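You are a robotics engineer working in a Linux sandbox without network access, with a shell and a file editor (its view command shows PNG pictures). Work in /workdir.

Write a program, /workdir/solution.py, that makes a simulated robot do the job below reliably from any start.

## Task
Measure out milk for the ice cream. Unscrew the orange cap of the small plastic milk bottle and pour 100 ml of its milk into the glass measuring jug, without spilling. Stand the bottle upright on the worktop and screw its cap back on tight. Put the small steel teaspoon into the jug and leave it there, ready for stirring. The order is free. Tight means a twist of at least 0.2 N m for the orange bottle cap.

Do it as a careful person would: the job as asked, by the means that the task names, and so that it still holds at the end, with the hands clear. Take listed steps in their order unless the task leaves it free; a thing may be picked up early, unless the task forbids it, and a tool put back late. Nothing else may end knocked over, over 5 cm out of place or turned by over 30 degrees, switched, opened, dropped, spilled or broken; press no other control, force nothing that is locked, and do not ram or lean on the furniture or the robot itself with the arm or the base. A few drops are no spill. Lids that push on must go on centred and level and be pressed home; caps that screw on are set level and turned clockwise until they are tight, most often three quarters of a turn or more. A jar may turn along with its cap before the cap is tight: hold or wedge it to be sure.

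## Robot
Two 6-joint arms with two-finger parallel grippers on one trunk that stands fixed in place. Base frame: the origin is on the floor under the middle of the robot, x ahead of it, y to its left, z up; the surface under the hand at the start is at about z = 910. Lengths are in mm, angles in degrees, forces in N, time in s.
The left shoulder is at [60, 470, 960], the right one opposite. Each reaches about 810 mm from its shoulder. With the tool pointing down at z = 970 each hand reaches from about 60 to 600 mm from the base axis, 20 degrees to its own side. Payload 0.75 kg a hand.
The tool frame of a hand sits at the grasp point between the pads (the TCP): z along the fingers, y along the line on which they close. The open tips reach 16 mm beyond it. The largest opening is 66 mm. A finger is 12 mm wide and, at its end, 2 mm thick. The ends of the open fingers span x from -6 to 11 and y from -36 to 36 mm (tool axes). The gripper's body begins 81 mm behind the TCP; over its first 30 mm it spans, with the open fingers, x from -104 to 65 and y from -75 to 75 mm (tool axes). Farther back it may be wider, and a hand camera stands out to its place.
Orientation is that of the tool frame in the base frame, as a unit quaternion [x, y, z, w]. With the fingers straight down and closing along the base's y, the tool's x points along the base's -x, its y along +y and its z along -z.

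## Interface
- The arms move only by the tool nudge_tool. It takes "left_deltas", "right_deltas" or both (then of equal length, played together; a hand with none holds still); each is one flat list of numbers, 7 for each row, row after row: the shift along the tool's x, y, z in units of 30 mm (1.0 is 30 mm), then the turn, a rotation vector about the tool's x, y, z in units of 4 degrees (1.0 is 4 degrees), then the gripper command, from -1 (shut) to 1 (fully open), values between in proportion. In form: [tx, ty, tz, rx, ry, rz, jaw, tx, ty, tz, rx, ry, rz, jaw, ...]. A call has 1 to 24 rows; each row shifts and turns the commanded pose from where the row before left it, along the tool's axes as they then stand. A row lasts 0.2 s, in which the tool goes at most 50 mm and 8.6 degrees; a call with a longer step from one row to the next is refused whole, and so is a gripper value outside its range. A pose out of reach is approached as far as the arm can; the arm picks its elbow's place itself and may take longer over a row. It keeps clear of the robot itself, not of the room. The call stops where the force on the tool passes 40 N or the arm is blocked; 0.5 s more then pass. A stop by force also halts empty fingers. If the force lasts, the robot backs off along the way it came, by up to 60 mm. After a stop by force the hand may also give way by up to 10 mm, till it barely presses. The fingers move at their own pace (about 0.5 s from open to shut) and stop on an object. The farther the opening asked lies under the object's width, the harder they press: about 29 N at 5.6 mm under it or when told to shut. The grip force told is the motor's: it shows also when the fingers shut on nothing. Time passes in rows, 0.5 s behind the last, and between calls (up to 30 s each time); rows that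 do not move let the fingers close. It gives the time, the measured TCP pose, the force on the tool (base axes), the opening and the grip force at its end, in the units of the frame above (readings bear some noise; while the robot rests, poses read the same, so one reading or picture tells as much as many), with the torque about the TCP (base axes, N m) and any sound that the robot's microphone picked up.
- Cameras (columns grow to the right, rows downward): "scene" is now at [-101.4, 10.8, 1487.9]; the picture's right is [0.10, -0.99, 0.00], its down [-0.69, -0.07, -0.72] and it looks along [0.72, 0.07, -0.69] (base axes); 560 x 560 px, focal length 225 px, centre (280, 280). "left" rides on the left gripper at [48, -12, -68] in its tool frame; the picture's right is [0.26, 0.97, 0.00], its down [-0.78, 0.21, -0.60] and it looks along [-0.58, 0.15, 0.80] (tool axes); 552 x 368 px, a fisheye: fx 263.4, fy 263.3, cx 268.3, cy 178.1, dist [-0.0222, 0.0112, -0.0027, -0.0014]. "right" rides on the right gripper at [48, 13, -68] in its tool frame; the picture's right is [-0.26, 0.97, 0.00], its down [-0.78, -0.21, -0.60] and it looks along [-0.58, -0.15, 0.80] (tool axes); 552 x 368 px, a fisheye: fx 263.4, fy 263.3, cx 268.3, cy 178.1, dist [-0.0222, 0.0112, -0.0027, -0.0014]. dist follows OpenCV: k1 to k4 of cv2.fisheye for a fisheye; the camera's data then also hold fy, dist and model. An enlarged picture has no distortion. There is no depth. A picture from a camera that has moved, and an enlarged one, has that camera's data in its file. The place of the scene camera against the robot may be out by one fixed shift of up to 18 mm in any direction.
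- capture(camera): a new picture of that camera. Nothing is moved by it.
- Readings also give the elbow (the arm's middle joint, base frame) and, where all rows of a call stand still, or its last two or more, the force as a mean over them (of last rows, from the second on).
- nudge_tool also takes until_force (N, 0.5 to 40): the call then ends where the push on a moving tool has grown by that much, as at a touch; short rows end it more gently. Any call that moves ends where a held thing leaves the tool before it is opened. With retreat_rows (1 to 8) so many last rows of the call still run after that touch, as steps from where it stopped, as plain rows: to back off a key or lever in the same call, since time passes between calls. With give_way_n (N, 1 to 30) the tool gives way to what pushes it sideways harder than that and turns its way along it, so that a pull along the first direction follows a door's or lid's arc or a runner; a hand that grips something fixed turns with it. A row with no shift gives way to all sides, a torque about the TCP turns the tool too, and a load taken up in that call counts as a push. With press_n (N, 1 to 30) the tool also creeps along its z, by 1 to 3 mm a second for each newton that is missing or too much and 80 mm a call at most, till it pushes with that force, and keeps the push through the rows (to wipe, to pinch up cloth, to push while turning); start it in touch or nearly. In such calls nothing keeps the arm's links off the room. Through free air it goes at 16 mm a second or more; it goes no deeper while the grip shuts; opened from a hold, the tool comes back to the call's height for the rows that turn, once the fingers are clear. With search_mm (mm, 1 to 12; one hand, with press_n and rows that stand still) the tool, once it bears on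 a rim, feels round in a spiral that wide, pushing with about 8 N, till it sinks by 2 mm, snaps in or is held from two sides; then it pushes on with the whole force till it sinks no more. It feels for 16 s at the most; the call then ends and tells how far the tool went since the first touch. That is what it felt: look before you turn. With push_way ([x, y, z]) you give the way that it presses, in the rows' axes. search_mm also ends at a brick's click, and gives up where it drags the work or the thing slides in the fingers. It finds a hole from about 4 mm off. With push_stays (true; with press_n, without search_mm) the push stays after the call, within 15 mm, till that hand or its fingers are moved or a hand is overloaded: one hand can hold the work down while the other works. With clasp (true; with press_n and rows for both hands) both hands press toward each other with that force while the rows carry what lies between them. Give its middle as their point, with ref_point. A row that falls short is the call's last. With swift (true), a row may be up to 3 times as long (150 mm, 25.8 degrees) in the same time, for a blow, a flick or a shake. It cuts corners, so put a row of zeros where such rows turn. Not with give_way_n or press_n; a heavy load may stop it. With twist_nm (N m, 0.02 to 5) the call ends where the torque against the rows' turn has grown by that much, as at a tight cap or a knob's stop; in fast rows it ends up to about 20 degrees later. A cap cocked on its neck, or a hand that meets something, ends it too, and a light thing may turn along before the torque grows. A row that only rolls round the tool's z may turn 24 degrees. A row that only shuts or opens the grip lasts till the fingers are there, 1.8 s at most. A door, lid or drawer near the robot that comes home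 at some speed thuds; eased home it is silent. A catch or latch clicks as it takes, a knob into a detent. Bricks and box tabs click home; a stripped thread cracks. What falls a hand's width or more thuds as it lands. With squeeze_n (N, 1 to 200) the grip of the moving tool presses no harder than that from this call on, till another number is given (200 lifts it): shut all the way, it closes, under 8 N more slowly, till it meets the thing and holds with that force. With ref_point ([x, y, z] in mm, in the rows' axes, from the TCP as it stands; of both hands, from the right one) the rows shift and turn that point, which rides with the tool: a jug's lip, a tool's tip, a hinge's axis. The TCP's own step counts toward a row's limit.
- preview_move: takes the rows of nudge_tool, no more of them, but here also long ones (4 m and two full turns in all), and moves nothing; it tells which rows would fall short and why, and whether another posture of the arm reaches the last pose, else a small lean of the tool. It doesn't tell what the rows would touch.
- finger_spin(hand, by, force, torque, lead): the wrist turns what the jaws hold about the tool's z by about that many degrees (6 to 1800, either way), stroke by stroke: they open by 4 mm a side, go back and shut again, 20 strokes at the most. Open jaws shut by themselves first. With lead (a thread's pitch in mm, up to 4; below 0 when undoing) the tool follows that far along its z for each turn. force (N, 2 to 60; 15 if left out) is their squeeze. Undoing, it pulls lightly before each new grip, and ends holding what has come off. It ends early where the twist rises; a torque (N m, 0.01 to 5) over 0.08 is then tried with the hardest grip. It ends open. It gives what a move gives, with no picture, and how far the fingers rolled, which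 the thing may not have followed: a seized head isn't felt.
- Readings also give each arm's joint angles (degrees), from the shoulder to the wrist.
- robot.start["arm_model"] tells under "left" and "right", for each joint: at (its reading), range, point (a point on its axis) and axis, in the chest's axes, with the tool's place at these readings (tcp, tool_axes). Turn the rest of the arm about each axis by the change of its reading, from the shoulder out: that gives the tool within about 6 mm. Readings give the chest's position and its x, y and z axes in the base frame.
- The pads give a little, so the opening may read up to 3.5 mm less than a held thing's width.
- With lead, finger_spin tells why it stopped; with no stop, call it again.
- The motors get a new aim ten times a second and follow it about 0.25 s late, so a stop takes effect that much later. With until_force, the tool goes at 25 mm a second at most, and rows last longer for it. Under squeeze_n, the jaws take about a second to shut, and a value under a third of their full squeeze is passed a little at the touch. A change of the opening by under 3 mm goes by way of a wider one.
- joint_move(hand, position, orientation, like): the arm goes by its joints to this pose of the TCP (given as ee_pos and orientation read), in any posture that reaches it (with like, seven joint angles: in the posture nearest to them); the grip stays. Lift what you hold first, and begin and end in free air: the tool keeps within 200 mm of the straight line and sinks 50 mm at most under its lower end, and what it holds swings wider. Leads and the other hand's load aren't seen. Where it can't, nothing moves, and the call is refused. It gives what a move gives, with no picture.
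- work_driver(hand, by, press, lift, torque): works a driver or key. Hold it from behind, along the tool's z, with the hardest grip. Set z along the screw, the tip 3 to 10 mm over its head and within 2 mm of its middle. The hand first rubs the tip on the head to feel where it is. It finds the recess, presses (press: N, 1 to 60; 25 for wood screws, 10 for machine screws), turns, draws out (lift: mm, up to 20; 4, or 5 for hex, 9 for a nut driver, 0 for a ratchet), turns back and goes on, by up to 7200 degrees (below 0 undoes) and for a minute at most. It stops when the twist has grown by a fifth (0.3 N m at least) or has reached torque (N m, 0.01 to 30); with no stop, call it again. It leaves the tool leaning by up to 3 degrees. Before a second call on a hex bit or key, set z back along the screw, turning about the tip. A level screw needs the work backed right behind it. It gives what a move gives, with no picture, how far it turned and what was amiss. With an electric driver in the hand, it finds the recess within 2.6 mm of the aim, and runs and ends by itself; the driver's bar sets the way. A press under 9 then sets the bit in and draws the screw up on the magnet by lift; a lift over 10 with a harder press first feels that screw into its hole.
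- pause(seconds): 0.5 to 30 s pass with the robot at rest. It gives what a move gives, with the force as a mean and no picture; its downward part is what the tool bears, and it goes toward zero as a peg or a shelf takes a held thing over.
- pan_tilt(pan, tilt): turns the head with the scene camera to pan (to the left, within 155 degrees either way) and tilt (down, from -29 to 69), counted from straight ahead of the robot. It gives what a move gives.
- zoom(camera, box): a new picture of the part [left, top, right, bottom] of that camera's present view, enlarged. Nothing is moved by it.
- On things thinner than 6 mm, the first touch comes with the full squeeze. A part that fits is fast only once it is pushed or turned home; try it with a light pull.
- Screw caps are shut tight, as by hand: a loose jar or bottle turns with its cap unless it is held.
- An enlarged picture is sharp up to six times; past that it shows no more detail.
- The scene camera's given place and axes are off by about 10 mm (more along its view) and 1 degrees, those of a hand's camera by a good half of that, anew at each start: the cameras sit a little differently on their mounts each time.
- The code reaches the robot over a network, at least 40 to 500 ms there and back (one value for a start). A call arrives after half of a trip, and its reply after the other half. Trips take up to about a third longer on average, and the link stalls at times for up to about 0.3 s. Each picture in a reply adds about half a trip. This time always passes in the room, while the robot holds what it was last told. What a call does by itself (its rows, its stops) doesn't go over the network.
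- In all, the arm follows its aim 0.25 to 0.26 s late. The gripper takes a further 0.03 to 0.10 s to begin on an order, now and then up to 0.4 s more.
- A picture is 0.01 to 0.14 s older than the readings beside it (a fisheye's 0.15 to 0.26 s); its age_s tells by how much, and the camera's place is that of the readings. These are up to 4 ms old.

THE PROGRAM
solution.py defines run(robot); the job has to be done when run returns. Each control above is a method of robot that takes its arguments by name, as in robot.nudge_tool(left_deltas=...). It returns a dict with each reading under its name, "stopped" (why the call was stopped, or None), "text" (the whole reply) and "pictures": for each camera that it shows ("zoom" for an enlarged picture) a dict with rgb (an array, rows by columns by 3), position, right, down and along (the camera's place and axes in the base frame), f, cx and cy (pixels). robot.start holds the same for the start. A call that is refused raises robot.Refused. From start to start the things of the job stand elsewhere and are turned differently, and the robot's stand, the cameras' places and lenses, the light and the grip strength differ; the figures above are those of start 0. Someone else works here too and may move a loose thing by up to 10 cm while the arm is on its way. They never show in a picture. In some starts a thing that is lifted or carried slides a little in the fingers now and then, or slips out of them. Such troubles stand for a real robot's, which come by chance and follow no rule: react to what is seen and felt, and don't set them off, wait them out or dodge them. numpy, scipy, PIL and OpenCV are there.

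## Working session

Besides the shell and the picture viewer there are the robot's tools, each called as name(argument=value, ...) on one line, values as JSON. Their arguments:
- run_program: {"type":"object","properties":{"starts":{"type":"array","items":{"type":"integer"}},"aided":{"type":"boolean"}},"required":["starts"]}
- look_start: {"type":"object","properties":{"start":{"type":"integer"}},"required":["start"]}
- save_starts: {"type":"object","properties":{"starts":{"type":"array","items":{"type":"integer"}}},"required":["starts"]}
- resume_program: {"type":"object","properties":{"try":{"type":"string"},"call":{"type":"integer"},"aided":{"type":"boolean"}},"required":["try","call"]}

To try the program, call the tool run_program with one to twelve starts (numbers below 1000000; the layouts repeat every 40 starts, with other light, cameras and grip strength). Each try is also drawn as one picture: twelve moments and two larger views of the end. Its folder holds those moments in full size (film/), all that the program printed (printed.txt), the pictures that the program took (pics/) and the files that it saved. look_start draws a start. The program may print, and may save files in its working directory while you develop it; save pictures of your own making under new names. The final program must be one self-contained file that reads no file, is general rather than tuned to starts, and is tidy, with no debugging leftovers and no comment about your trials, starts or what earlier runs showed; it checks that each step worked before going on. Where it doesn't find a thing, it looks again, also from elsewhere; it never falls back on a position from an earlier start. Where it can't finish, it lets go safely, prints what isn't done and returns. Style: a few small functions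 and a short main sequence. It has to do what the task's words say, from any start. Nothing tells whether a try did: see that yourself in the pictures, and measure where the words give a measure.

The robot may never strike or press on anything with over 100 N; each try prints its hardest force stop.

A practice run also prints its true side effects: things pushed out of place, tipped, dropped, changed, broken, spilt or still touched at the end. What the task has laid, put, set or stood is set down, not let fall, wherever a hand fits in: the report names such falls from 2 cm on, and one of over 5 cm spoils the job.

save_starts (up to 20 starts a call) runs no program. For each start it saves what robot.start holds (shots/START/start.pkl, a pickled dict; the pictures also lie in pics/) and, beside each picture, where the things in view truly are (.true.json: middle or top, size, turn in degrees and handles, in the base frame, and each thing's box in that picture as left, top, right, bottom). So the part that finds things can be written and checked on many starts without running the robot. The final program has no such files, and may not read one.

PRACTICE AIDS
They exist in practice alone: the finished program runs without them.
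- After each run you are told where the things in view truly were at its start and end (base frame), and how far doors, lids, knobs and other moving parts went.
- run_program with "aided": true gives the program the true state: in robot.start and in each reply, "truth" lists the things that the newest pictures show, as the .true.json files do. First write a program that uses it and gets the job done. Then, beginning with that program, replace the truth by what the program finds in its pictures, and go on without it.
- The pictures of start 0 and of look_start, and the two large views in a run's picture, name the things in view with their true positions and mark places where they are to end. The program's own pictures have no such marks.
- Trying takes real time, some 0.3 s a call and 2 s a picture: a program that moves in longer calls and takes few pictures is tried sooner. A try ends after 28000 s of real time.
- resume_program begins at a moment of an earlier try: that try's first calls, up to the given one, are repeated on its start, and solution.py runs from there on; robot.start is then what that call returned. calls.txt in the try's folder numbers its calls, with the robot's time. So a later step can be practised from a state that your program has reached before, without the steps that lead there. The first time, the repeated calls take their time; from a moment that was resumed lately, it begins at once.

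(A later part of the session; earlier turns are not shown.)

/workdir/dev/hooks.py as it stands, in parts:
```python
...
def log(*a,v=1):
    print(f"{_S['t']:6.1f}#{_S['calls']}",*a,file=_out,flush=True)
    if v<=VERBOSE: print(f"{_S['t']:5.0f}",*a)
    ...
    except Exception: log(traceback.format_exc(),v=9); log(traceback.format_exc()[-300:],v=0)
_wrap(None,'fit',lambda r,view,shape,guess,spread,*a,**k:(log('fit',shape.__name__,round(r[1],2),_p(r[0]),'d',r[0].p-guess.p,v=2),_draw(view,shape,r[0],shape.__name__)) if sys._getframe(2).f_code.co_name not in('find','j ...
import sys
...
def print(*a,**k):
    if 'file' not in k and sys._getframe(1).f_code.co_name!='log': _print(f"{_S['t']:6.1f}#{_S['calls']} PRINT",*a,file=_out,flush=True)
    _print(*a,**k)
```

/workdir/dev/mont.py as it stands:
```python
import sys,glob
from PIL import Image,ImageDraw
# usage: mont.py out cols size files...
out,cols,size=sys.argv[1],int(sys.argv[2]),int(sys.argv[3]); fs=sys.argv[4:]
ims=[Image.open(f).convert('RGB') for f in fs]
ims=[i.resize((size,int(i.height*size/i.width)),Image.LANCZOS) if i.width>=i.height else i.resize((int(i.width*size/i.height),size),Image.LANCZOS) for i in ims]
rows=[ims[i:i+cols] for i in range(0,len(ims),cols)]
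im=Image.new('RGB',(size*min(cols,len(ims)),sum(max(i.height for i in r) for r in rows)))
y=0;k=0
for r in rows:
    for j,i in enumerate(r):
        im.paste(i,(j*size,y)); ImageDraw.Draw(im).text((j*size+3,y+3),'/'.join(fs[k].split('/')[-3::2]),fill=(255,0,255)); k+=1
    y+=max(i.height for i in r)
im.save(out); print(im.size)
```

run_program(starts=[1,14,33], aided=true)

```text
start 1: the program ran to its end; ended at 655 s after 345 calls; force stops 0; side effects: none; picture: runs/038_start1/film.png
truly, at the start (base frame, mm): small milk bottle middle [538.0, -357.0, 1000.0], turned 29.0 degrees; glass measuring jug middle [589.0, -43.0, 968.0], turned -93.0 degrees; quartz worktop top [630.0, -90.0, 910.0], turned -90.0 degrees; teaspoon middle [406.0, 71.0, 917.0], turned 154.0 degrees; orange bottle cap middle [538.0, -357.0, 1085.0], turned 29.0 degrees; steel pot middle [661.0, 416.0, 1000.0], turned -64.0 degrees; black pot trivet middle [620.0, 500.0, 919.0], turned -90.0 degrees; top left drawer unit drawer middle [472.0, 572.0, 779.0], slid to 0.0 (shut 0.0, open 475.0); short wooden spoon middle [610.0, 662.0, 918.0], turned 0.0 degrees
truly, at the end (base frame, mm): small milk bottle middle [354.0, 139.0, 1000.0], turned 85.0 degrees; glass measuring jug middle [589.0, -43.0, 968.0], turned -93.0 degrees; quartz worktop top [630.0, -90.0, 910.0], turned -90.0 degrees; teaspoon middle [406.0, 40.0, 917.0], turned -158.0 degrees; orange bottle cap middle [354.0, 139.0, 1085.0], turned 121.0 degrees; steel pot middle [661.0, 416.0, 1000.0], turned -64.0 degrees; black pot trivet middle [620.0, 500.0, 919.0], turned -90.0 degrees; top left drawer unit drawer middle [472.0, 572.0, 779.0], slid to 0.0 (shut 0.0, open 475.0)
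truly, parts that move: top left drawer unit drawer slides from 0 (shut) to 475 (open) mm: 0 at the start, 0 to 0 on the way, 0 at the end; left base cupboard door turns from 0 (shut) to 108 (open) degrees: 0 at the start, 0 to 0 on the way, 0 at the end; top right drawer unit drawer slides from 0 (shut) to 475 (open) mm: 0 at the start, 0 to 0 on the way, 0 at the end
Trying again, as the teaspoon was not in the fingers.
Trying again, as the teaspoon was not in the fingers.
Trying again, as the teaspoon was not in the fingers.
Giving up, as the teaspoon was not in the fingers.
Trying again, as the bottle slid in the fingers.
  579 milk [0, 0, 0, 0, 0, 22, 53, 77, 80, 97] 79.6
The jug holds 97 ml.
  607 l set_cap_on True [ 1.5 -3.2  6.2]
  627 tight [0.3 0.4 0.5]
Not done: put the teaspoon into the jug.

start 14: the program ran to its end; ended at 437 s after 262 calls; force stops 0; side effects: none; picture: runs/038_start14/film.png
truly, at the start (base frame, mm): small milk bottle middle [595.0, 10.0, 1000.0], turned -21.0 degrees; glass measuring jug middle [607.0, 180.0, 968.0], turned -107.0 degrees; quartz worktop top [630.0, 60.0, 910.0], turned -90.0 degrees; teaspoon middle [350.0, 84.0, 917.0], turned 91.0 degrees; steel pot middle [661.0, 566.0, 1000.0], turned -64.0 degrees; top right drawer unit drawer middle [472.0, -606.0, 779.0], slid to 0.0 (shut 0.0, open 475.0)
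truly, at the end (base frame, mm): small milk bottle middle [361.0, -112.0, 1000.0], turned -15.0 degrees; glass measuring jug middle [607.0, 180.0, 968.0], turned -106.0 degrees; quartz worktop top [630.0, 60.0, 910.0], turned -90.0 degrees; teaspoon middle [604.0, 153.0, 958.0], turned 127.0 degrees; orange bottle cap middle [361.0, -112.0, 1085.0], turned 30.0 degrees; steel pot middle [661.0, 566.0, 1000.0], turned -64.0 degrees; top right drawer unit drawer middle [472.0, -606.0, 779.0], slid to 0.0 (shut 0.0, open 475.0)
truly, parts that move: top right drawer unit drawer slides from 0 (shut) to 475 (open) mm: 0 at the start, 0 to 0 on the way, 0 at the end
  359 milk [0, 0, 0, 0, 0, 9, 73, 86, 98] 77.6
The jug holds 98 ml.
  382 r set_cap_on False [-1.9  4.2  9.4]
  396 r set_cap_on True [0.2 3.6 6.4]
  415 tight [0.1 0.1 0.4]
All done.

start 33: the program ran to its end; ended at 486 s after 273 calls; force stops 0; side effects: none; picture: runs/038_start33/film.png
truly, at the start (base frame, mm): small milk bottle middle [592.0, -264.0, 1000.0], turned -154.0 degrees; glass measuring jug middle [611.0, 29.0, 968.0], turned 100.0 degrees; quartz worktop top [630.0, -90.0, 910.0], turned -90.0 degrees; teaspoon middle [336.0, -18.0, 917.0], turned -115.0 degrees; orange bottle cap middle [592.0, -264.0, 1085.0], turned -154.0 degrees; steel pot middle [661.0, 416.0, 1000.0], turned -64.0 degrees; black pot trivet middle [620.0, 500.0, 919.0], turned -90.0 degrees; top left drawer unit drawer middle [472.0, 572.0, 779.0], slid to 0.0 (shut 0.0, open 475.0)
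truly, at the end (base frame, mm): small milk bottle middle [344.0, -111.0, 1000.0], turned -115.0 degrees; glass measuring jug middle [611.0, 29.0, 968.0], turned 100.0 degrees; quartz worktop top [630.0, -90.0, 910.0], turned -90.0 degrees; teaspoon middle [612.0, 49.0, 957.0], turned 126.0 degrees; orange bottle cap middle [344.0, -111.0, 1085.0], turned -81.0 degrees; steel pot middle [661.0, 416.0, 1000.0], turned -64.0 degrees; black pot trivet middle [620.0, 500.0, 919.0], turned -90.0 degrees; top left drawer unit drawer middle [472.0, 572.0, 779.0], slid to 0.0 (shut 0.0, open 475.0)
truly, parts that move: top left drawer unit drawer slides from 0 (shut) to 475 (open) mm: 0 at the start, 0 to 0 on the way, 0 at the end; left base cupboard door turns from 0 (shut) to 108 (open) degrees: 0 at the start, 0 to 0 on the way, 0 at the end; kitchen scale tare button slides from 0 (shut) to 2 (open) mm: -0 at the start, -0 to -0 on the way, -0 at the end
Trying again, as the bottle slid in the fingers.
Trying again, as the bottle slid in the fingers.
  422 milk [0, 0, 0, 0, 0, 6, 64, 78, 85, 96, 109] 79.1
The jug holds 109 ml.
  443 r set_cap_on True [-0.5 -0.4  4.5]
  462 tight [ 0.2 -0.   0.5]
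All done.
```

```bash
cd /workdir && grep -v slack runs/038_start1/log.txt | cut -c1-175 | sed -n 12,100p | grep -v "find jug\|find bottle"
```

```text
   3.9#12 fit bottle_shape 0.66 [ 545.3 -372.4  905.5] r[-0.1 -0.3  0.1] d [-12.1   7.5   8.2]
   3.9#12 fit bottle_shape 0.69 [ 545.3 -372.4  905.5] r[-0.1 -0.3  0.2] d [-12.1   7.5   8.1]
   3.9#12 fit bottle_shape 0.66 [ 545.3 -372.4  905.5] r[-0.1 -0.3  0.1] d [0.3 0.3 0.3]
   3.9#12 fit bottle_shape 0.69 [ 545.3 -372.4  905.5] r[-0.1 -0.3  0.2] d [0.3 0.3 0.3]
   3.9#12 fit bottle_shape 0.66 [ 545.3 -372.4  905.5] r[-0.1 -0.3  0.1] d [  0.3 -11.9  -0.1]
   3.9#12 fit bottle_shape 0.69 [ 545.3 -372.4  905.5] r[-0.1 -0.3  0.2] d [  0.3 -11.9  -0.2]
   3.9#12 fit bottle_shape 0.66 [ 545.3 -372.4  905.6] r[-0.1 -0.3  0.1] d [ 0.3 12.5 -0.1]
   3.9#12 fit bottle_shape 0.71 [ 544.4 -373.   903.3] r[0.5 1.4 0.3] d [-0.5 11.9 -2.4]
   3.9#12 fit bottle_shape 0.66 [ 545.3 -372.4  905.5] r[-0.1 -0.3  0.1] d [12.5  0.3 -0.1]
   3.9#12 fit bottle_shape 0.7 [ 545.3 -372.4  905.5] r[-0.1 -0.3  0.2] d [12.5  0.3 -0.2]
   3.9#12 fit bottle_shape 0.66 [ 545.3 -372.4  905.6] r[-0.1 -0.3  0.1] d [-11.9   0.3  -0.1]
   3.9#12 fit bottle_shape 0.69 [ 545.3 -372.4  905.5] r[-0.1 -0.3  0.2] d [-11.9   0.3  -0.1]
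   3.9#15 fit spoon_shape 0.28 [521.  536.7 905.1] r[ -0.1   0.  -68.6] d [-10.8   4.2  -4.9]
   3.9#15 fit spoon_shape 0.28 [519.9 533.8 908.8] r[ -0.   -0.1 -69.7] d [-11.9   1.3  -1.2]
   3.9#15 find teaspoon 0.38 [521.  536.7 905.1] r[ -0.1   0.  -68.6] aspoon:[406.0, 71.0, 917.0],154.0,0
   3.9#16 fit spoon_shape 0.44 [471.2  19.8 906.2] r[  0.2   0.1 148.8] d [ 6.5 -5.1 -3.8]
   3.9#16 fit spoon_shape 0.34 [463.5  23.  910. ] r[  0.1  -0.2 150.6] d [-1.2 -1.9  0. ]
   3.9#16 find teaspoon 0.63 [471.2  19.8 906.2] r[  0.2   0.1 148.8] aspoon:[406.0, 71.0, 917.0],154.0,0
   3.9#17 fit spoon_shape 0.29 [ 626.5 -466.7  908.5] r[  0.2  -0.1 138. ] d [-1.2 -6.1 -1.5]
   3.9#17 fit spoon_shape 0.26 [ 626.7 -457.8  908.7] r[  0.   -0.1 145.6] d [-1.1  2.8 -1.3]
   3.9#17 fit spoon_shape 0.37 [ 663.8 -394.1  913.4] r[ -0.1   0.  161.6] d [7.  0.8 3.4]
   3.9#17 fit spoon_shape 0.35 [ 664.3 -394.1  912.5] r[ -0.1   0.  161.8] d [7.5 0.8 2.5]
   3.9#17 find teaspoon 0.42 [ 663.8 -394.1  913.4] r[ -0.1   0.  161.6] aspoon:[406.0, 71.0, 917.0],154.0,0
   3.9#18 fit spoon_shape 0.29 [ 753.3 -209.2  908.4] r[  0.3  -0.2 149. ] d [-5.3  3.9 -1.6]
   3.9#18 fit spoon_shape 0.3 [ 755.3 -211.9  909. ] r[  0.    0.  148.2] d [-3.4  1.2 -1. ]
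   3.9#18 fit spoon_shape 0.27 [ 561.5 -124.5  912.4] r[  0.   -0.3 -22.7] d [-9.2  3.4  2.4]
   3.9#18 fit spoon_shape 0.17 [ 569.  -129.4  910. ] r[ -0.   -0.1 -15.9] d [-1.7 -1.5 -0. ]
   3.9#18 fit spoon_shape 0.24 [ 545.6 -123.8  907.6] r[ -0.1   0.2 -13.8] d [ 6.9  0.  -2.4]
   3.9#18 fit spoon_shape 0.23 [ 542.9 -123.2  909.3] r[ -0.    0.1 -13.7] d [ 4.2  0.6 -0.7]
   3.9#18 find teaspoon 0.41 [ 755.3 -211.9  909. ] r[  0.    0.  148.2] aspoon:[406.0, 71.0, 917.0],154.0,0
   3.9#19 fit jug_shape 0.93 [590.2 -79.1 910. ] r[  0.    0.  -93.3] d [ 0.1  0.  -0. ]
   3.9#19 fit jug_shape 0.93 [590.2 -79.1 910. ] r[  0.    0.  -93.3] d [ 0.1  0.  -0. ]
   3.9#19 fit jug_shape 0.93 [590.2 -79.1 910. ] r[  0.    0.  -93.3] d [ 0.3  0.  -0.2]
   3.9#19 fit jug_shape 0.93 [590.2 -79.1 910. ] r[  0.    0.  -93.3] d [ 0.3  0.  -0.2]
  28.4#20 r p=[ 433.1 -189.8 1162.1] dp=[-4.1  2.1  2.1] dR=[-0.1 -0.2  0.7] q=[37  3 72  0 75  0] F=[-12.2, -9.7, -9.8] M=[-0.15, 0.22, -0.02] w=66.1
  28.4#21 fit jug_shape 0.81 [593.  -75.1 905.6] r[ -1.3  -1.5 -93.2] d [ 2.9  4.  -4.4]
  28.4#21 fit jug_shape 0.82 [592.9 -75.1 905.6] r[ -1.3  -1.5 -93.2] d [ 2.8  4.  -4.4]
  28.4#21 fit jug_shape 0.81 [593.  -75.1 905.6] r[ -1.3  -1.5 -93.2] d [ 0.5 -0.1 -0.4]
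  28.4#21 fit jug_shape 0.82 [592.9 -75.1 905.6] r[ -1.3  -1.5 -93.2] d [ 0.5 -0.1 -0.4]
  28.4#22 fit jug_shape 0.95 [590.3 -79.2 909.9] r[  0.   -0.  -93.4] d [ 0.2 -0.  -0.1]
  28.4#22 fit jug_shape 0.95 [590.3 -79.2 909.9] r[  0.   -0.  -93.4] d [ 0.2 -0.  -0.1]
  28.4#22 fit jug_shape 0.95 [590.3 -79.2 909.9] r[  0.   -0.  -93.4] d [ 0.3  0.  -0.2]
  28.4#22 fit jug_shape 0.95 [590.3 -79.2 909.9] r[  0.   -0.  -93.4] d [ 0.3  0.  -0.2]
  35.4#23 r p=[ 384.9  -40.3 1147. ] dp=[-0.   1.5 -3.5] dR=[-0.5  0.5 -0.3] q=[ 52  27  37   2  93 -96] F=[-15.5, -20.0, -17.1] M=[0.2, -0.21, -0.08] w=66.1
  37.7#24 r p=[ 421.3    7.1 1016.1] dp=[-1.6  0.8  0.1] dR=[-0.  -0.2  0.1] q=[ 52  34  51   2  71 -98] F=[1.7, 0.5, 5.2] M=[-0.2, 0.25, -0.05] w=66.1
  37.7#25 fit spoon_shape 0.76 [466.1  43.8 912.6] r[  0.    0.1 153.2] d [-1.2 -0.9  2.6]
  37.7#25 fit spoon_shape 0.74 [466.1  43.8 912.6] r[  0.    0.1 153.2] d [-1.2 -0.9  2.6]
  37.7#25 find teaspoon 0.82 [466.1  43.8 912.6] r[  0.    0.1 153.2] aspoon:[406.0, 71.0, 917.0],154.0,0
  41.4#26 r p=[416.5  40.8 967. ] dp=[ 0.6 -0.2 -2. ] dR=[-0.3  0.   0.3] q=[ 57  41  50  -7  66 -94] F=[-12.3, -21.5, -4.0] M=[-0.26, 0.21, 0.01] w=66.1
  41.4#27 fit spoon_shape 0.76 [465.1  44.1 909.9] r[  0.    0.2 153.2] d [-3.9  2.6 -0.1]
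  41.4#27 fit spoon_shape 0.74 [465.   44.2 909.8] r[  0.    0.2 153.2] d [-4.   2.6 -0.2]
  41.4#27 find teaspoon 0.83 [465.1  44.1 909.9] r[  0.    0.2 153.2] aspoon:[406.0, 71.0, 917.0],154.0,0
  45.2#28 r p=[421.2  58.5 937.3] dp=[ 0.2 -0.7 -1.1] dR=[-0.1 -0.1 -0.2] q=[ 57  46  46  -8  65 -93] F=[-14.0, -24.4, -3.5] M=[-0.2, 0.17, 0.02] w=26.2
  46.2#29 r p=[421.7  59.1 932.7] dp=[ 0.7 -0.1 -0.7] dR=[-0.3 -0.2 -0.1] q=[ 58  46  46  -8  64 -93] F=[3.8, 5.1, 5.7] M=[-0.22, 0.24, 0.0] w=26.2
  47.2#30 r p=[422.1  60.  931.9] dp=[1.1 0.8 3.5] dR=[-0.1 -0.4 -0.1] q=[ 58  46  46  -8  64 -93] F=[8.2, 11.4, 13.7] M=[-0.45, 0.36, -0.01] w=26.5
  48.2#31 r p=[422.   59.9 931.9] dp=[1.1 0.7 8.5] dR=[ 0.2 -0.8 -0.2] q=[ 58  46  47  -8  63 -93] F=[8.3, 12.9, 16.7] M=[-0.46, 0.41, -0.02] w=26.5
  49.3#32 r touch True [0.8 0.5 7.6]
  50.3#33 r p=[422.5  60.6 932.1] dp=[0.5 0.7 6.7] dR=[ 0.1 -0.3  0.2] q=[ 58  46  47  -8  62 -93] F=[7.2, 10.8, 16.6] M=[-0.58, 0.44, -0.03] w=26.5
  52.0#34 r grip -1 1.3
  54.0#35 r p=[421.7  63.1 969. ] dp=[-1.   1.2 -0.7] dR=[0.1 0.1 0.2] q=[ 58  46  40  -8  69 -94] F=[-14.9, -22.9, -5.5] M=[0.14, -0.16, 0.0] w=1.3
  55.7#36 r p=[419.8  60.2 938.6] dp=[-1.1  1.   0.1] dR=[-0.   0.2 -0.1] q=[ 58  46  45  -7  65 -93] F=[2.4, 4.8, 6.1] M=[-0.36, 0.09, -0.06] w=1.3
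  56.7#37 r p=[420.3  59.7 930.1] dp=[-0.7  0.5 -3.4] dR=[-0.2  0.2 -0. ] q=[ 58  46  46  -7  64 -93] F=[3.9, 6.8, 6.5] M=[-0.22, 0.24, 0.01] w=1.3
  57.7#38 r p=[421.2  60.9 929.4] dp=[0.3 1.7 0.9] dR=[ 0.2 -0.1 -0. ] q=[ 58  46  46  -8  63 -93] F=[8.9, 16.0, 12.7] M=[-0.22, 0.26, 0.02] w=1.3
  58.8#39 r p=[421.8  61.7 929.1] dp=[0.9 2.5 5.6] dR=[ 0.7 -0.5  0.1] q=[ 58  46  47  -8  62 -93] F=[10.2, 17.5, 16.1] M=[-0.2, 0.19, 0.0] w=1.3
  59.8#40 r touch True [1.  2.7 4.6]
  61.8#41 r grip -0.2 26.1
  63.3#42 r p=[407.4  45.5 967.4] dp=[ 0.2 -0.4  2.3] dR=[ 0.4  0.  -0.2] q=[ 58  40  51  -8  65 -93] F=[15.9, 24.4, 2.8] M=[0.23, -0.12, 0.06] w=26.5
  63.3#42 PRINT Trying again, as the teaspoon was not in the fingers.
  66.2#43 r p=[ 363.9  -20.3 1147.6] dp=[-1.3  0.8 -0.5] dR=[-0.1 -0.3  0.4] q=[ 58  27  39  -7  91 -96] F=[14.0, 23.7, 13.2] M=[0.24, -0.1, 0.01] w=65.7
  72.9#45 r p=[ 299.5 -469.2 1156.6] dp=[-0.5  0.8 -3.4] dR=[0.9 0.6 0.4] q=[ -1 -19  91   0 109  -1] F=[11.5, 1.0, 8.1] M=[0.06, -0.24, 0.05] w=65.7
  72.9#46 fit jug_shape 0.93 [590.2 -79.1 909.9] r[  0.    0.  -93.2] d [ 0.   0.1 -0.1]
  72.9#46 fit jug_shape 0.93 [590.2 -79.1 909.9] r[  0.    0.  -93.2] d [ 0.   0.1 -0.1]
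  72.9#46 fit jug_shape 0.93 [590.2 -79.1 909.9] r[  0.    0.  -93.2] d [ 0.3  0.  -0.2]
  72.9#46 fit jug_shape 0.93 [590.2 -79.1 909.9] r[  0.    0.  -93.2] d [ 0.3  0.  -0.2]
  72.9#47 fit bottle_shape 0.69 [ 545.2 -372.4  905.5] r[-0.1 -0.3  0.5] d [ 8.  -3.6 -4.5]
  72.9#47 fit bottle_shape 0.69 [ 545.2 -372.5  905.6] r[-0.1 -0.3  0.5] d [ 8.  -3.6 -4.4]
  72.9#47 fit bottle_shape 0.68 [ 545.2 -372.5  905.5] r[-0.1 -0.3  0.1] d [-0.4  0.7  0.8]
  72.9#47 fit bottle_shape 0.69 [ 545.2 -372.5  905.5] r[-0.1 -0.3  0.1] d [-0.4  0.7  0.8]
  72.9#47 fit bottle_shape 0.68 [ 545.3 -372.5  905.5] r[-0.1 -0.3  0.1] d [ -0.4 -11.5   0.3]
  72.9#47 fit bottle_shape 0.69 [ 545.2 -372.5  905.5] r[-0.1 -0.3  0.1] d [ -0.4 -11.6   0.3]
  72.9#47 fit bottle_shape 0.69 [ 545.2 -372.5  905.5] r[-0.1 -0.3  0.2] d [-0.4 12.9  0.3]
  72.9#47 fit bottle_shape 0.68 [ 544.2 -372.8  903.4] r[0.6 1.4 0.2] d [-1.5 12.5 -1.8]
  72.9#47 fit bottle_shape 0.69 [ 545.3 -372.5  905.5] r[-0.1 -0.3  0.1] d [11.8  0.7  0.3]
  72.9#47 fit bottle_shape 0.69 [ 545.2 -372.5  905.5] r[-0.1 -0.3  0.2] d [11.8  0.7  0.4]
```

```bash
cd /workdir && sed -i "s/not in('find','jug_guesses','find_mount')/not in('find','jug_guesses','find_mount','<genexpr>')/" dev/hooks.py; grep "grip -1\|touch\|find teaspoon 0.[5-9]" runs/038_start1/log.txt | cut -c1-130 | head -32; python3 dev/mont.py /tmp/a.png 2 700 runs/038_start1/f027_teaspoon.jpg $(ls runs/038_start1/f*teaspoon.jpg | sed -n '10p;14p;19p'); ls runs/038_start1/f*teaspoon.jpg | tr '\n' ' '
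```

```text
   3.9#16 find teaspoon 0.63 [471.2  19.8 906.2] r[  0.2   0.1 148.8] aspoon:[406.0, 71.0, 917.0],154.0,0
  37.7#25 find teaspoon 0.82 [466.1  43.8 912.6] r[  0.    0.1 153.2] aspoon:[406.0, 71.0, 917.0],154.0,0
  41.4#27 find teaspoon 0.83 [465.1  44.1 909.9] r[  0.    0.2 153.2] aspoon:[406.0, 71.0, 917.0],154.0,0
  49.3#32 r touch True [0.8 0.5 7.6]
  52.0#34 r grip -1 1.3
  59.8#40 r touch True [1.  2.7 4.6]
  72.9#48 find teaspoon 0.77 [462.6  38.2 919. ] r[ -0.5  -0.1 171. ] aspoon:[402.0, 61.0, 917.0],169.0,13
  93.5#55 find teaspoon 0.61 [478.   54.2 909. ] r[ -0.1  -0.3 171.8] aspoon:[402.0, 61.0, 917.0],169.0,13
  97.1#57 find teaspoon 0.73 [478.2  53.  899.1] r[  0.1  -0.1 172.7] aspoon:[402.0, 61.0, 917.0],169.0,13
 106.5#63 l touch True [ 1.8 -0.7  7.9]
 109.1#65 l grip -1 0.0
 118.1#72 l touch True [-0.6 -2.7  5.1]
 131.5#80 find teaspoon 0.68 [467.4  53.6 914.6] r[ -0.   -0.3 172.1] aspoon:[405.0, 76.0, 917.0],173.0,18
 147.3#85 find teaspoon 0.8 [482.2  72.6 909.4] r[  0.2   0.2 174.6] aspoon:[405.0, 76.0, 917.0],173.0,18
 150.8#87 find teaspoon 0.74 [481.3  67.7 901.1] r[  0.2   0.1 172.5] aspoon:[405.0, 76.0, 917.0],173.0,18
 159.9#93 l touch True [0.9 0.4 5.3]
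 162.5#95 l grip -1 1.2
 169.9#101 l touch True [ 0.3 -0.2  4.9]
 183.4#109 find teaspoon 0.72 [471.1  50.4 914.9] r[   1.2   -0.1 -175.6] aspoon:[403.0, 57.0, 917.0],-174.0,18
 198.5#114 find teaspoon 0.71 [481.2  67.9 910. ] r[  -0.1   -0.2 -173.4] aspoon:[403.0, 57.0, 917.0],-174.0,18
 201.9#116 find teaspoon 0.79 [480.5  64.7 908.6] r[   0.1   -0.1 -174.2] aspoon:[403.0, 57.0, 917.0],-174.0,18
 209.8#121 l touch True [-0.3  0.4  5.4]
 212.4#123 l grip -1 1.2
 220.0#129 l touch True [ 0.6 -1.3  6. ]
 266.3#159 r grip -1 58.6
 275.0#165 r touch True [ 2.  -2.4 21.5]
 283.0#169 r grip -1 58.0
 309.6#185 r touch True [-4.2  2.4 -3. ]
 349.9#210 r grip -1 58.7
 366.0#220 l grip -1 39.5
 573.1#306 r touch True [ 3.1 -0.9 -0.8]
 579.4#310 r grip -1 59.6
(1400, 1166)
runs/038_start1/f015_teaspoon.jpg runs/038_start1/f016_teaspoon.jpg runs/038_start1/f017_teaspoon.jpg runs/038_start1/f018_teaspoon.jpg runs/038_start1/f025_teaspoon.jpg runs/038_start1/f027_teaspoon.jpg runs/038_start1/f048_teaspoon.jpg runs/038_start1/f055_teaspoon.jpg runs/038_start1/f057_teaspoon.jpg runs/038_start1/f080_teaspoon.jpg runs/038_start1/f085_teaspoon.jpg runs/038_start1/f087_teaspoon.jpg runs/038_start1/f109_teaspoon.jpg runs/038_start1/f114_teaspoon.jpg runs/038_start1/f116_teaspoon.jpg 
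```

View /tmp/a.png

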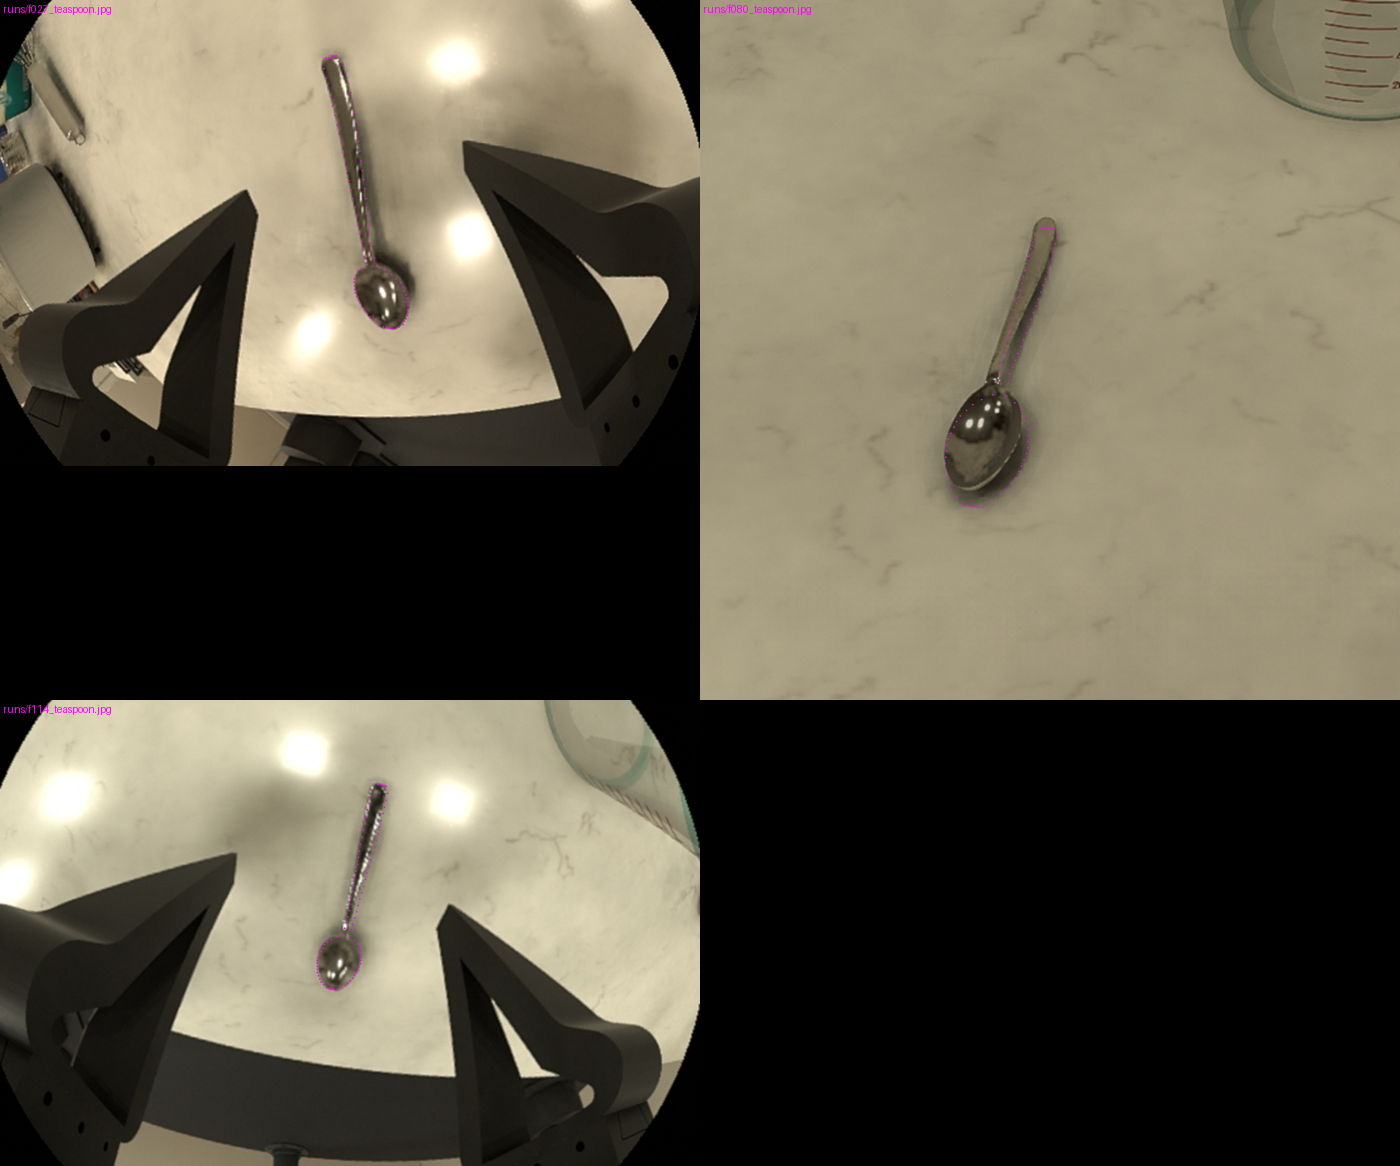

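```bash
cd /workdir && for r in runs/0[23]*; do [ -f $r/log.txt ] && { w=$(grep -o "w=[0-9.]*" $r/log.txt | cut -c3- | awk '$1<6' | sort -n | uniq -c | awk '{printf "%s(%s) ",$2,$1}'); [ -n "$w" ] && echo $r $w; }; done; grep -h "jug floor" runs/038*/log.txt; grep -h "milk\|neck\|capseat\|set_cap\|twist" runs/038_start{14,33}/log.txt | cut -c1-170 | grep -v "fit "
```

```text
runs/027_start39 0.0(8)
runs/029_start0 0.1(1)
runs/029_start39 0.0(6) 5.7(7)
runs/031_start15 0.0(2)
runs/037_start1 0.0(7)
runs/038_start1 0.0(6) 1.2(10) 1.3(5)
  72.9#49 jug floor change 0.0
 131.5#81 jug floor change 0.0
 183.4#110 jug floor change 0.0
  61.6#45 jug floor change 0.21
  71.7#48 jug floor change 0.156
 175.5#128 r capseat 39.0 [-0.6 -0.6  8.1] le cap:[357.0, -121.0, 1085.0],-14.0,0 bottle:[357.0, -121.0, 1000.0],-14.0,0
 188.6#131 twist None -158.0 [ 0.3 -0.2  0. ]
 191.3#134 r capseat 39.0 [-0.5 -0.2  7.7] le cap:[358.0, -122.0, 1118.0],-54.0,1 bottle:[355.0, -123.0, 1001.0],-14.0,1
 223.3#148 milk 0.0 bottle:[574.0, 269.0, 1113.0],29.0,49
 236.9#154 milk 0.0 bottle:[577.0, 270.0, 1112.0],28.0,50
 250.6#160 milk 0.0 bottle:[577.0, 269.0, 1109.0],27.0,53
 264.4#166 milk 0.0 bottle:[576.0, 271.0, 1103.0],26.0,56
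 278.1#172 milk 0.0 bottle:[576.0, 270.0, 1098.0],25.0,59
 291.7#178 milk 9.1 bottle:[576.0, 269.0, 1099.0],24.0,61
 305.2#184 milk 73.0 bottle:[577.0, 268.0, 1102.0],23.0,63
 318.8#190 milk 86.2 bottle:[577.0, 269.0, 1101.0],22.0,65
 332.1#196 milk 97.7 bottle:[575.0, 268.0, 1100.0],24.0,66
 358.6#213 milk [0, 0, 0, 0, 0, 9, 73, 86, 98] 77.6
 367.9#217 r capseat 39.1 [-0.6 -0.3  7.8] le cap:[331.0, -131.0, 1128.0],-39.0,0 bottle:[361.0, -117.0, 1001.0],-10.0,0
 367.9#218 r neck cap-neck [-31.1 -14.7  44.1] true [-30. -14.  42.]
 372.6#221 r capseat 39.1 [-0.5 -0.4  7.5] le cap:[363.0, -117.0, 1106.0],-39.0,1 bottle:[361.0, -117.0, 1001.0],-10.0,0
 372.6#222 r neck cap-neck [ 2.1 -0.2 21.7] true [ 2.  0. 20.]
 374.5#224 r capseat 39.1 [-0.6 -0.2  7.5] le cap:[360.0, -118.0, 1106.0],-39.0,1 bottle:[361.0, -117.0, 1002.0],-10.0,0
 374.5#225 r neck cap-neck [-1.2 -1.6 21.4] true [-1. -1. 19.]
 376.4#227 r capseat 39.1 [-0.6 -0.3  7.6] le cap:[361.0, -115.0, 1106.0],-40.0,1 bottle:[361.0, -117.0, 1002.0],-10.0,0
 376.4#228 r neck cap-neck [ 0.6  1.8 21.4] true [ 0.  2. 19.]
 378.2#230 r capseat 39.1 [-0.5 -0.4  7.5] le cap:[361.0, -117.0, 1106.0],-40.0,1 bottle:[361.0, -117.0, 1002.0],-10.0,0
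 378.2#231 r neck cap-neck [ 0.5 -0.5 21.6] true [ 0.  0. 19.]
 382.4#233 r set_cap_on False [-1.9  4.2  9.4]
 385.5#236 r capseat 39.1 [-0.4 -0.3  7.4] le cap:[363.0, -118.0, 1106.0],-55.0,1 bottle:[360.0, -117.0, 1002.0],-10.0,1
 385.5#237 r neck cap-neck [ 2.8 -1.4 21.4] true [ 3. -1. 19.]
 387.4#239 r capseat 39.1 [-0.5 -0.3  7.4] le cap:[360.0, -118.0, 1105.0],-55.0,1 bottle:[360.0, -117.0, 1002.0],-10.0,1
 387.4#240 r neck cap-neck [-1.  -1.3 21. ] true [ 0. -1. 18.]
 389.5#242 r capseat 39.1 [-0.5 -0.3  7.6] le cap:[361.0, -115.0, 1106.0],-55.0,1 bottle:[360.0, -117.0, 1003.0],-10.0,1
 389.5#243 r neck cap-neck [ 1.3  1.8 22.5] true [ 1.  2. 18.]
 391.4#245 r capseat 39.1 [-0.6 -0.4  7.6] le cap:[359.0, -117.0, 1105.0],-54.0,1 bottle:[360.0, -117.0, 1003.0],-10.0,1
 391.4#246 r neck cap-neck [-1.3 -0.7 20.9] true [-1.  0. 17.]
 395.6#248 r set_cap_on True [0.2 3.6 6.4]
 413.1#251 twist stopped in row 22 (right hand) 114.0 [-0.3  0.2 -0. ]
 199.1#140 r capseat 39.3 [-1.4 -0.4  7.4] le cap:[362.0, -123.0, 1085.0],-128.0,0 bottle:[362.0, -123.0, 1000.0],-128.0,0
 212.7#143 twist None -162.0 [-0.1 -0.1 -0.1]
 215.4#146 r capseat 39.3 [-0.9 -0.1  5.9] le cap:[365.0, -125.0, 1117.0],-168.0,2 bottle:[361.0, -125.0, 1001.0],-128.0,2
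 262.3#173 milk 0.0 bottle:[565.0, 163.0, 1107.0],-70.0,48
 276.2#179 milk 0.0 bottle:[565.0, 165.0, 1107.0],-70.0,51
 290.0#185 milk 0.0 bottle:[564.0, 165.0, 1103.0],-69.0,54
 304.0#191 milk 0.0 bottle:[565.0, 163.0, 1103.0],-68.0,56
 318.1#197 milk 0.0 bottle:[565.0, 163.0, 1100.0],-67.0,59
 331.6#203 milk 6.3 bottle:[564.0, 163.0, 1102.0],-67.0,61
 345.4#209 milk 64.5 bottle:[565.0, 162.0, 1102.0],-66.0,63
 359.0#215 milk 77.7 bottle:[565.0, 161.0, 1103.0],-64.0,64
 372.4#221 milk 85.3 bottle:[565.0, 162.0, 1102.0],-64.0,65
 385.8#227 milk 95.8 bottle:[565.0, 161.0, 1099.0],-64.0,66
 399.2#233 milk 109.2 bottle:[566.0, 162.0, 1102.0],-64.0,66
 421.8#246 milk [0, 0, 0, 0, 0, 6, 64, 78, 85, 96, 109] 79.1
 431.3#250 r capseat 38.8 [-1.3 -0.2  6.2] le cap:[344.0, -140.0, 1126.0],180.0,2 bottle:[350.0, -113.0, 1000.0],-124.0,0
 431.3#251 r neck cap-neck [ -6.8 -27.7  42.7] true [ -7. -27.  41.]
 437.0#254 r capseat 38.8 [-1.3 -0.1  6.3] le cap:[350.0, -112.0, 1106.0],-180.0,1 bottle:[349.0, -113.0, 1000.0],-124.0,0
 437.0#255 r neck cap-neck [ 0.5  0.9 22.3] true [ 1.  1. 21.]
 439.4#257 r capseat 38.8 [-1.3 -0.1  6.2] le cap:[349.0, -113.0, 1106.0],-180.0,1 bottle:[350.0, -113.0, 1000.0],-124.0,0
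 439.4#258 r neck cap-neck [-0.4  0.  22. ] true [ 0.  0. 21.]
 443.2#259 r set_cap_on True [-0.5 -0.4  4.5]
 461.0#262 twist stopped in row 23 (right hand) 113.0 [-0.2  0.3  0. ]
```

```bash
cd /workdir && for r in 1 14 33; do echo start $r; grep -A0 "milk [0-9]\| [lr] p=" runs/038_start$r/log.txt | awk '/milk/{print; m=1; next} m{print}' | head -19 | tail -13 | cut -c1-135; done
```

```text
start 1
--
 434.6#248 r p=[ 614.  -198.1 1086.3] dp=[-0.8 -0.3 -1.7] dR=[-0.6  0.2  0.1] q=[  39   23   88 -106   44   48] F=[-5.5, -6.2, -1.6] M=
 440.6#250 r p=[ 615.2 -197.5 1090.9] dp=[0.5 0.2 0.4] dR=[-0.  -0.2  0.2] q=[  38   22   87 -103   41   57] F=[-0.1, 0.9, -13.7] M=[-0
--
 444.4#252 milk 0.0 bottle:[605.0, -185.0, 1108.0],38.0,54
--
 449.4#254 r p=[ 615.3 -197.6 1089.6] dp=[0.5 0.3 1.7] dR=[ 0.6 -0.1 -0.1] q=[  39   23   87 -106   45   47] F=[2.8, 0.9, 2.1] M=[0.18,
 455.3#256 r p=[ 614.4 -198.2 1089.3] dp=[-0.4 -0.4  0. ] dR=[-0.2  0.3  0.2] q=[  39   22   87 -103   42   54] F=[1.0, 2.6, -11.9] M=[
--
 459.1#258 milk 0.0 bottle:[605.0, -185.0, 1106.0],37.0,56
--
 464.4#260 r p=[ 615.  -197.3 1087.9] dp=[ 0.1  0.7 -0.3] dR=[-0.3  0.2  0.4] q=[  39   23   88 -107   45   44] F=[-0.6, -2.2, 1.1] M=[
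 470.4#262 r p=[ 615.6 -197.5 1090. ] dp=[0.7 0.4 1.7] dR=[-0.1 -0.5  0.2] q=[  39   23   87 -105   43   54] F=[5.6, 5.8, -10.6] M=[-0.
start 14
--
 241.3#156 l p=[ 585.6  300.6 1084.2] dp=[-0.7  0.4 -3.1] dR=[ 0.4  0.4 -0. ] q=[ 36  17  98 -97  59  49] F=[-1.6, 2.7, 1.0] M=[-0.25, 
 246.9#158 l p=[ 586.9  298.8 1090. ] dp=[ 0.6 -1.2  0.3] dR=[-0.  -0.2  0.2] q=[ 36  16  97 -95  57  59] F=[7.6, -7.1, -9.3] M=[0.13, 
--
 250.6#160 milk 0.0 bottle:[577.0, 269.0, 1109.0],27.0,53
--
 255.2#162 l p=[ 585.6  300.1 1087.5] dp=[-0.3  0.1  0.4] dR=[ 0.  -0.1  0.2] q=[ 36  17  97 -98  60  47] F=[2.5, 0.8, 2.2] M=[-0.31, 0
 260.7#164 l p=[ 585.1  300.6 1088.9] dp=[-1.   0.8  0.6] dR=[-0.1 -0.1  0. ] q=[ 36  16  98 -95  57  57] F=[11.0, -8.6, -7.6] M=[0.13,
--
 264.4#166 milk 0.0 bottle:[576.0, 271.0, 1103.0],26.0,56
--
 268.8#168 l p=[ 585.3  300.  1086.5] dp=[-0.6 -0.3 -0.9] dR=[ 0.2  0.3 -0.2] q=[ 36  17  98 -98  60  45] F=[-0.2, 0.2, 1.5] M=[-0.19, 
 274.5#170 l p=[ 585.7  301.  1083.8] dp=[-0.3  0.8 -3.7] dR=[0.5 0.4 0.1] q=[ 36  16  98 -96  58  55] F=[9.2, -7.3, -9.4] M=[0.26, -0.
start 33
--
 280.6#181 l p=[ 577.   169.8 1090.4] dp=[ 0.6 -0.   2.9] dR=[-0.3 -0.3  0.1] q=[ 49  32  72 -93  73  35] F=[-2.0, 4.7, 0.1] M=[-0.2, 0
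 286.3#183 l p=[ 575.5  171.2 1088.8] dp=[-1.   1.4 -1.6] dR=[0.2 0.1 0.1] q=[ 49  31  73 -91  71  45] F=[15.7, -20.1, -5.0] M=[0.19, -
--
 290.0#185 milk 0.0 bottle:[564.0, 165.0, 1103.0],-69.0,54
--
 294.4#187 l p=[ 576.3  169.2 1088.4] dp=[-0.1 -0.7  0.8] dR=[ 0.1  0.1 -0.1] q=[ 49  33  72 -94  73  33] F=[-5.0, 8.2, -1.4] M=[-0.19,
 300.4#189 l p=[ 576.4  169.8 1088.8] dp=[-0.1 -0.1 -0.5] dR=[-0.3  0.2  0. ] q=[ 49  31  72 -91  71  43] F=[14.2, -17.2, -4.1] M=[0.14
--
 304.0#191 milk 0.0 bottle:[565.0, 163.0, 1103.0],-68.0,56
--
 308.7#193 l p=[ 576.4  170.6 1086.5] dp=[-0.1  0.7 -1. ] dR=[0.1 0.1 0. ] q=[ 49  33  72 -95  73  31] F=[-3.8, 6.6, -1.8] M=[-0.2, 0.2
 314.4#195 l p=[ 577.1  170.  1086.6] dp=[ 0.6  0.2 -1.5] dR=[ 0.2 -0.   0.4] q=[ 49  32  72 -92  72  41] F=[15.9, -19.2, -5.0] M=[0.22
```

```bash
cd /workdir && for r in 1 14 33; do echo start $r; python3 - <<E
import re
L=[l for l in open('runs/038_start$r/log.txt') if re.search(r'milk [0-9]| [lr] p=',l)]
t=61;prev=None
for i,l in enumerate(L):
    m=re.search(r'milk ([0-9.]+)',l)
    if m:
        if prev is not None: print(round(t,2),m[1],'peak',re.search(r'dp=.*?dR=\[.*?\]',L[i-2])[0])
        prev=1; t+=min((100-float(m[1]))/25,2.5)
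E
done
```

```text
start 1
63.5 0.0 peak dp=[-0.9  0.4 -1.4] dR=[-0.1  0.2 -0. ]
66.0 0.0 peak dp=[-0.8 -0.3 -1.7] dR=[-0.6  0.2  0.1]
68.5 0.0 peak dp=[0.5 0.3 1.7] dR=[ 0.6 -0.1 -0.1]
71.0 0.0 peak dp=[ 0.1  0.7 -0.3] dR=[-0.3  0.2  0.4]
73.5 21.8 peak dp=[0.1 0.3 0.6] dR=[ 0.4 -0.1 -0.1]
76.0 53.2 peak dp=[-0.1  0.2 -0.3] dR=[-0.1  0.   0.1]
77.87 76.7 peak dp=[-0.2  0.7  0.3] dR=[-0.1 -0.2  0.1]
78.8 79.6 peak dp=[-0.1  0.8  4.8] dR=[ 0.3 -0.4  0.1]
79.62 96.7 peak dp=[-0.7 -0.9 -0.7] dR=[-0.1 -0.  -0.1]
start 14
63.5 0.0 peak dp=[ 1.2 -0.4  2.8] dR=[-0.7 -0.6  0.1]
66.0 0.0 peak dp=[-0.7  0.4 -3.1] dR=[ 0.4  0.4 -0. ]
68.5 0.0 peak dp=[-0.3  0.1  0.4] dR=[ 0.  -0.1  0.2]
71.0 0.0 peak dp=[-0.6 -0.3 -0.9] dR=[ 0.2  0.3 -0.2]
73.5 9.1 peak dp=[-0.3  0.4 -2.6] dR=[ 0.2  0.3 -0.1]
76.0 73.0 peak dp=[-0.4  0.5 -3.2] dR=[0.3 0.2 0.1]
77.08 86.2 peak dp=[-0.2  0.1  1.4] dR=[ 0.2 -0.5 -0.1]
77.63 97.7 peak dp=[-0.  -0.4  0.8] dR=[-0.2 -0.1 -0.2]
start 33
63.5 0.0 peak dp=[ 0.2 -1.   3.2] dR=[-0.3 -0.2 -0.1]
66.0 0.0 peak dp=[ 0.6 -0.   2.9] dR=[-0.3 -0.3  0.1]
68.5 0.0 peak dp=[-0.1 -0.7  0.8] dR=[ 0.1  0.1 -0.1]
71.0 0.0 peak dp=[-0.1  0.7 -1. ] dR=[0.1 0.1 0. ]
73.5 6.3 peak dp=[ 0.4 -0.8  1.2] dR=[-0.  -0.2 -0.2]
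76.0 64.5 peak dp=[ 0.6  0.1 -1.6] dR=[ 0.2  0.2 -0.1]
77.42 77.7 peak dp=[ 0.4 -1.2  2. ] dR=[ 0.  -0.2 -0.1]
78.31 85.3 peak dp=[ 0.  -0.2  3.9] dR=[-0.3 -0.2 -0.2]
78.9 95.8 peak dp=[ 0.  -0.   0.6] dR=[-0.2 -0.1  0. ]
79.07 109.2 peak dp=[ 0.4  0.4 -0.7] dR=[0.1 0.2 0.2]
```

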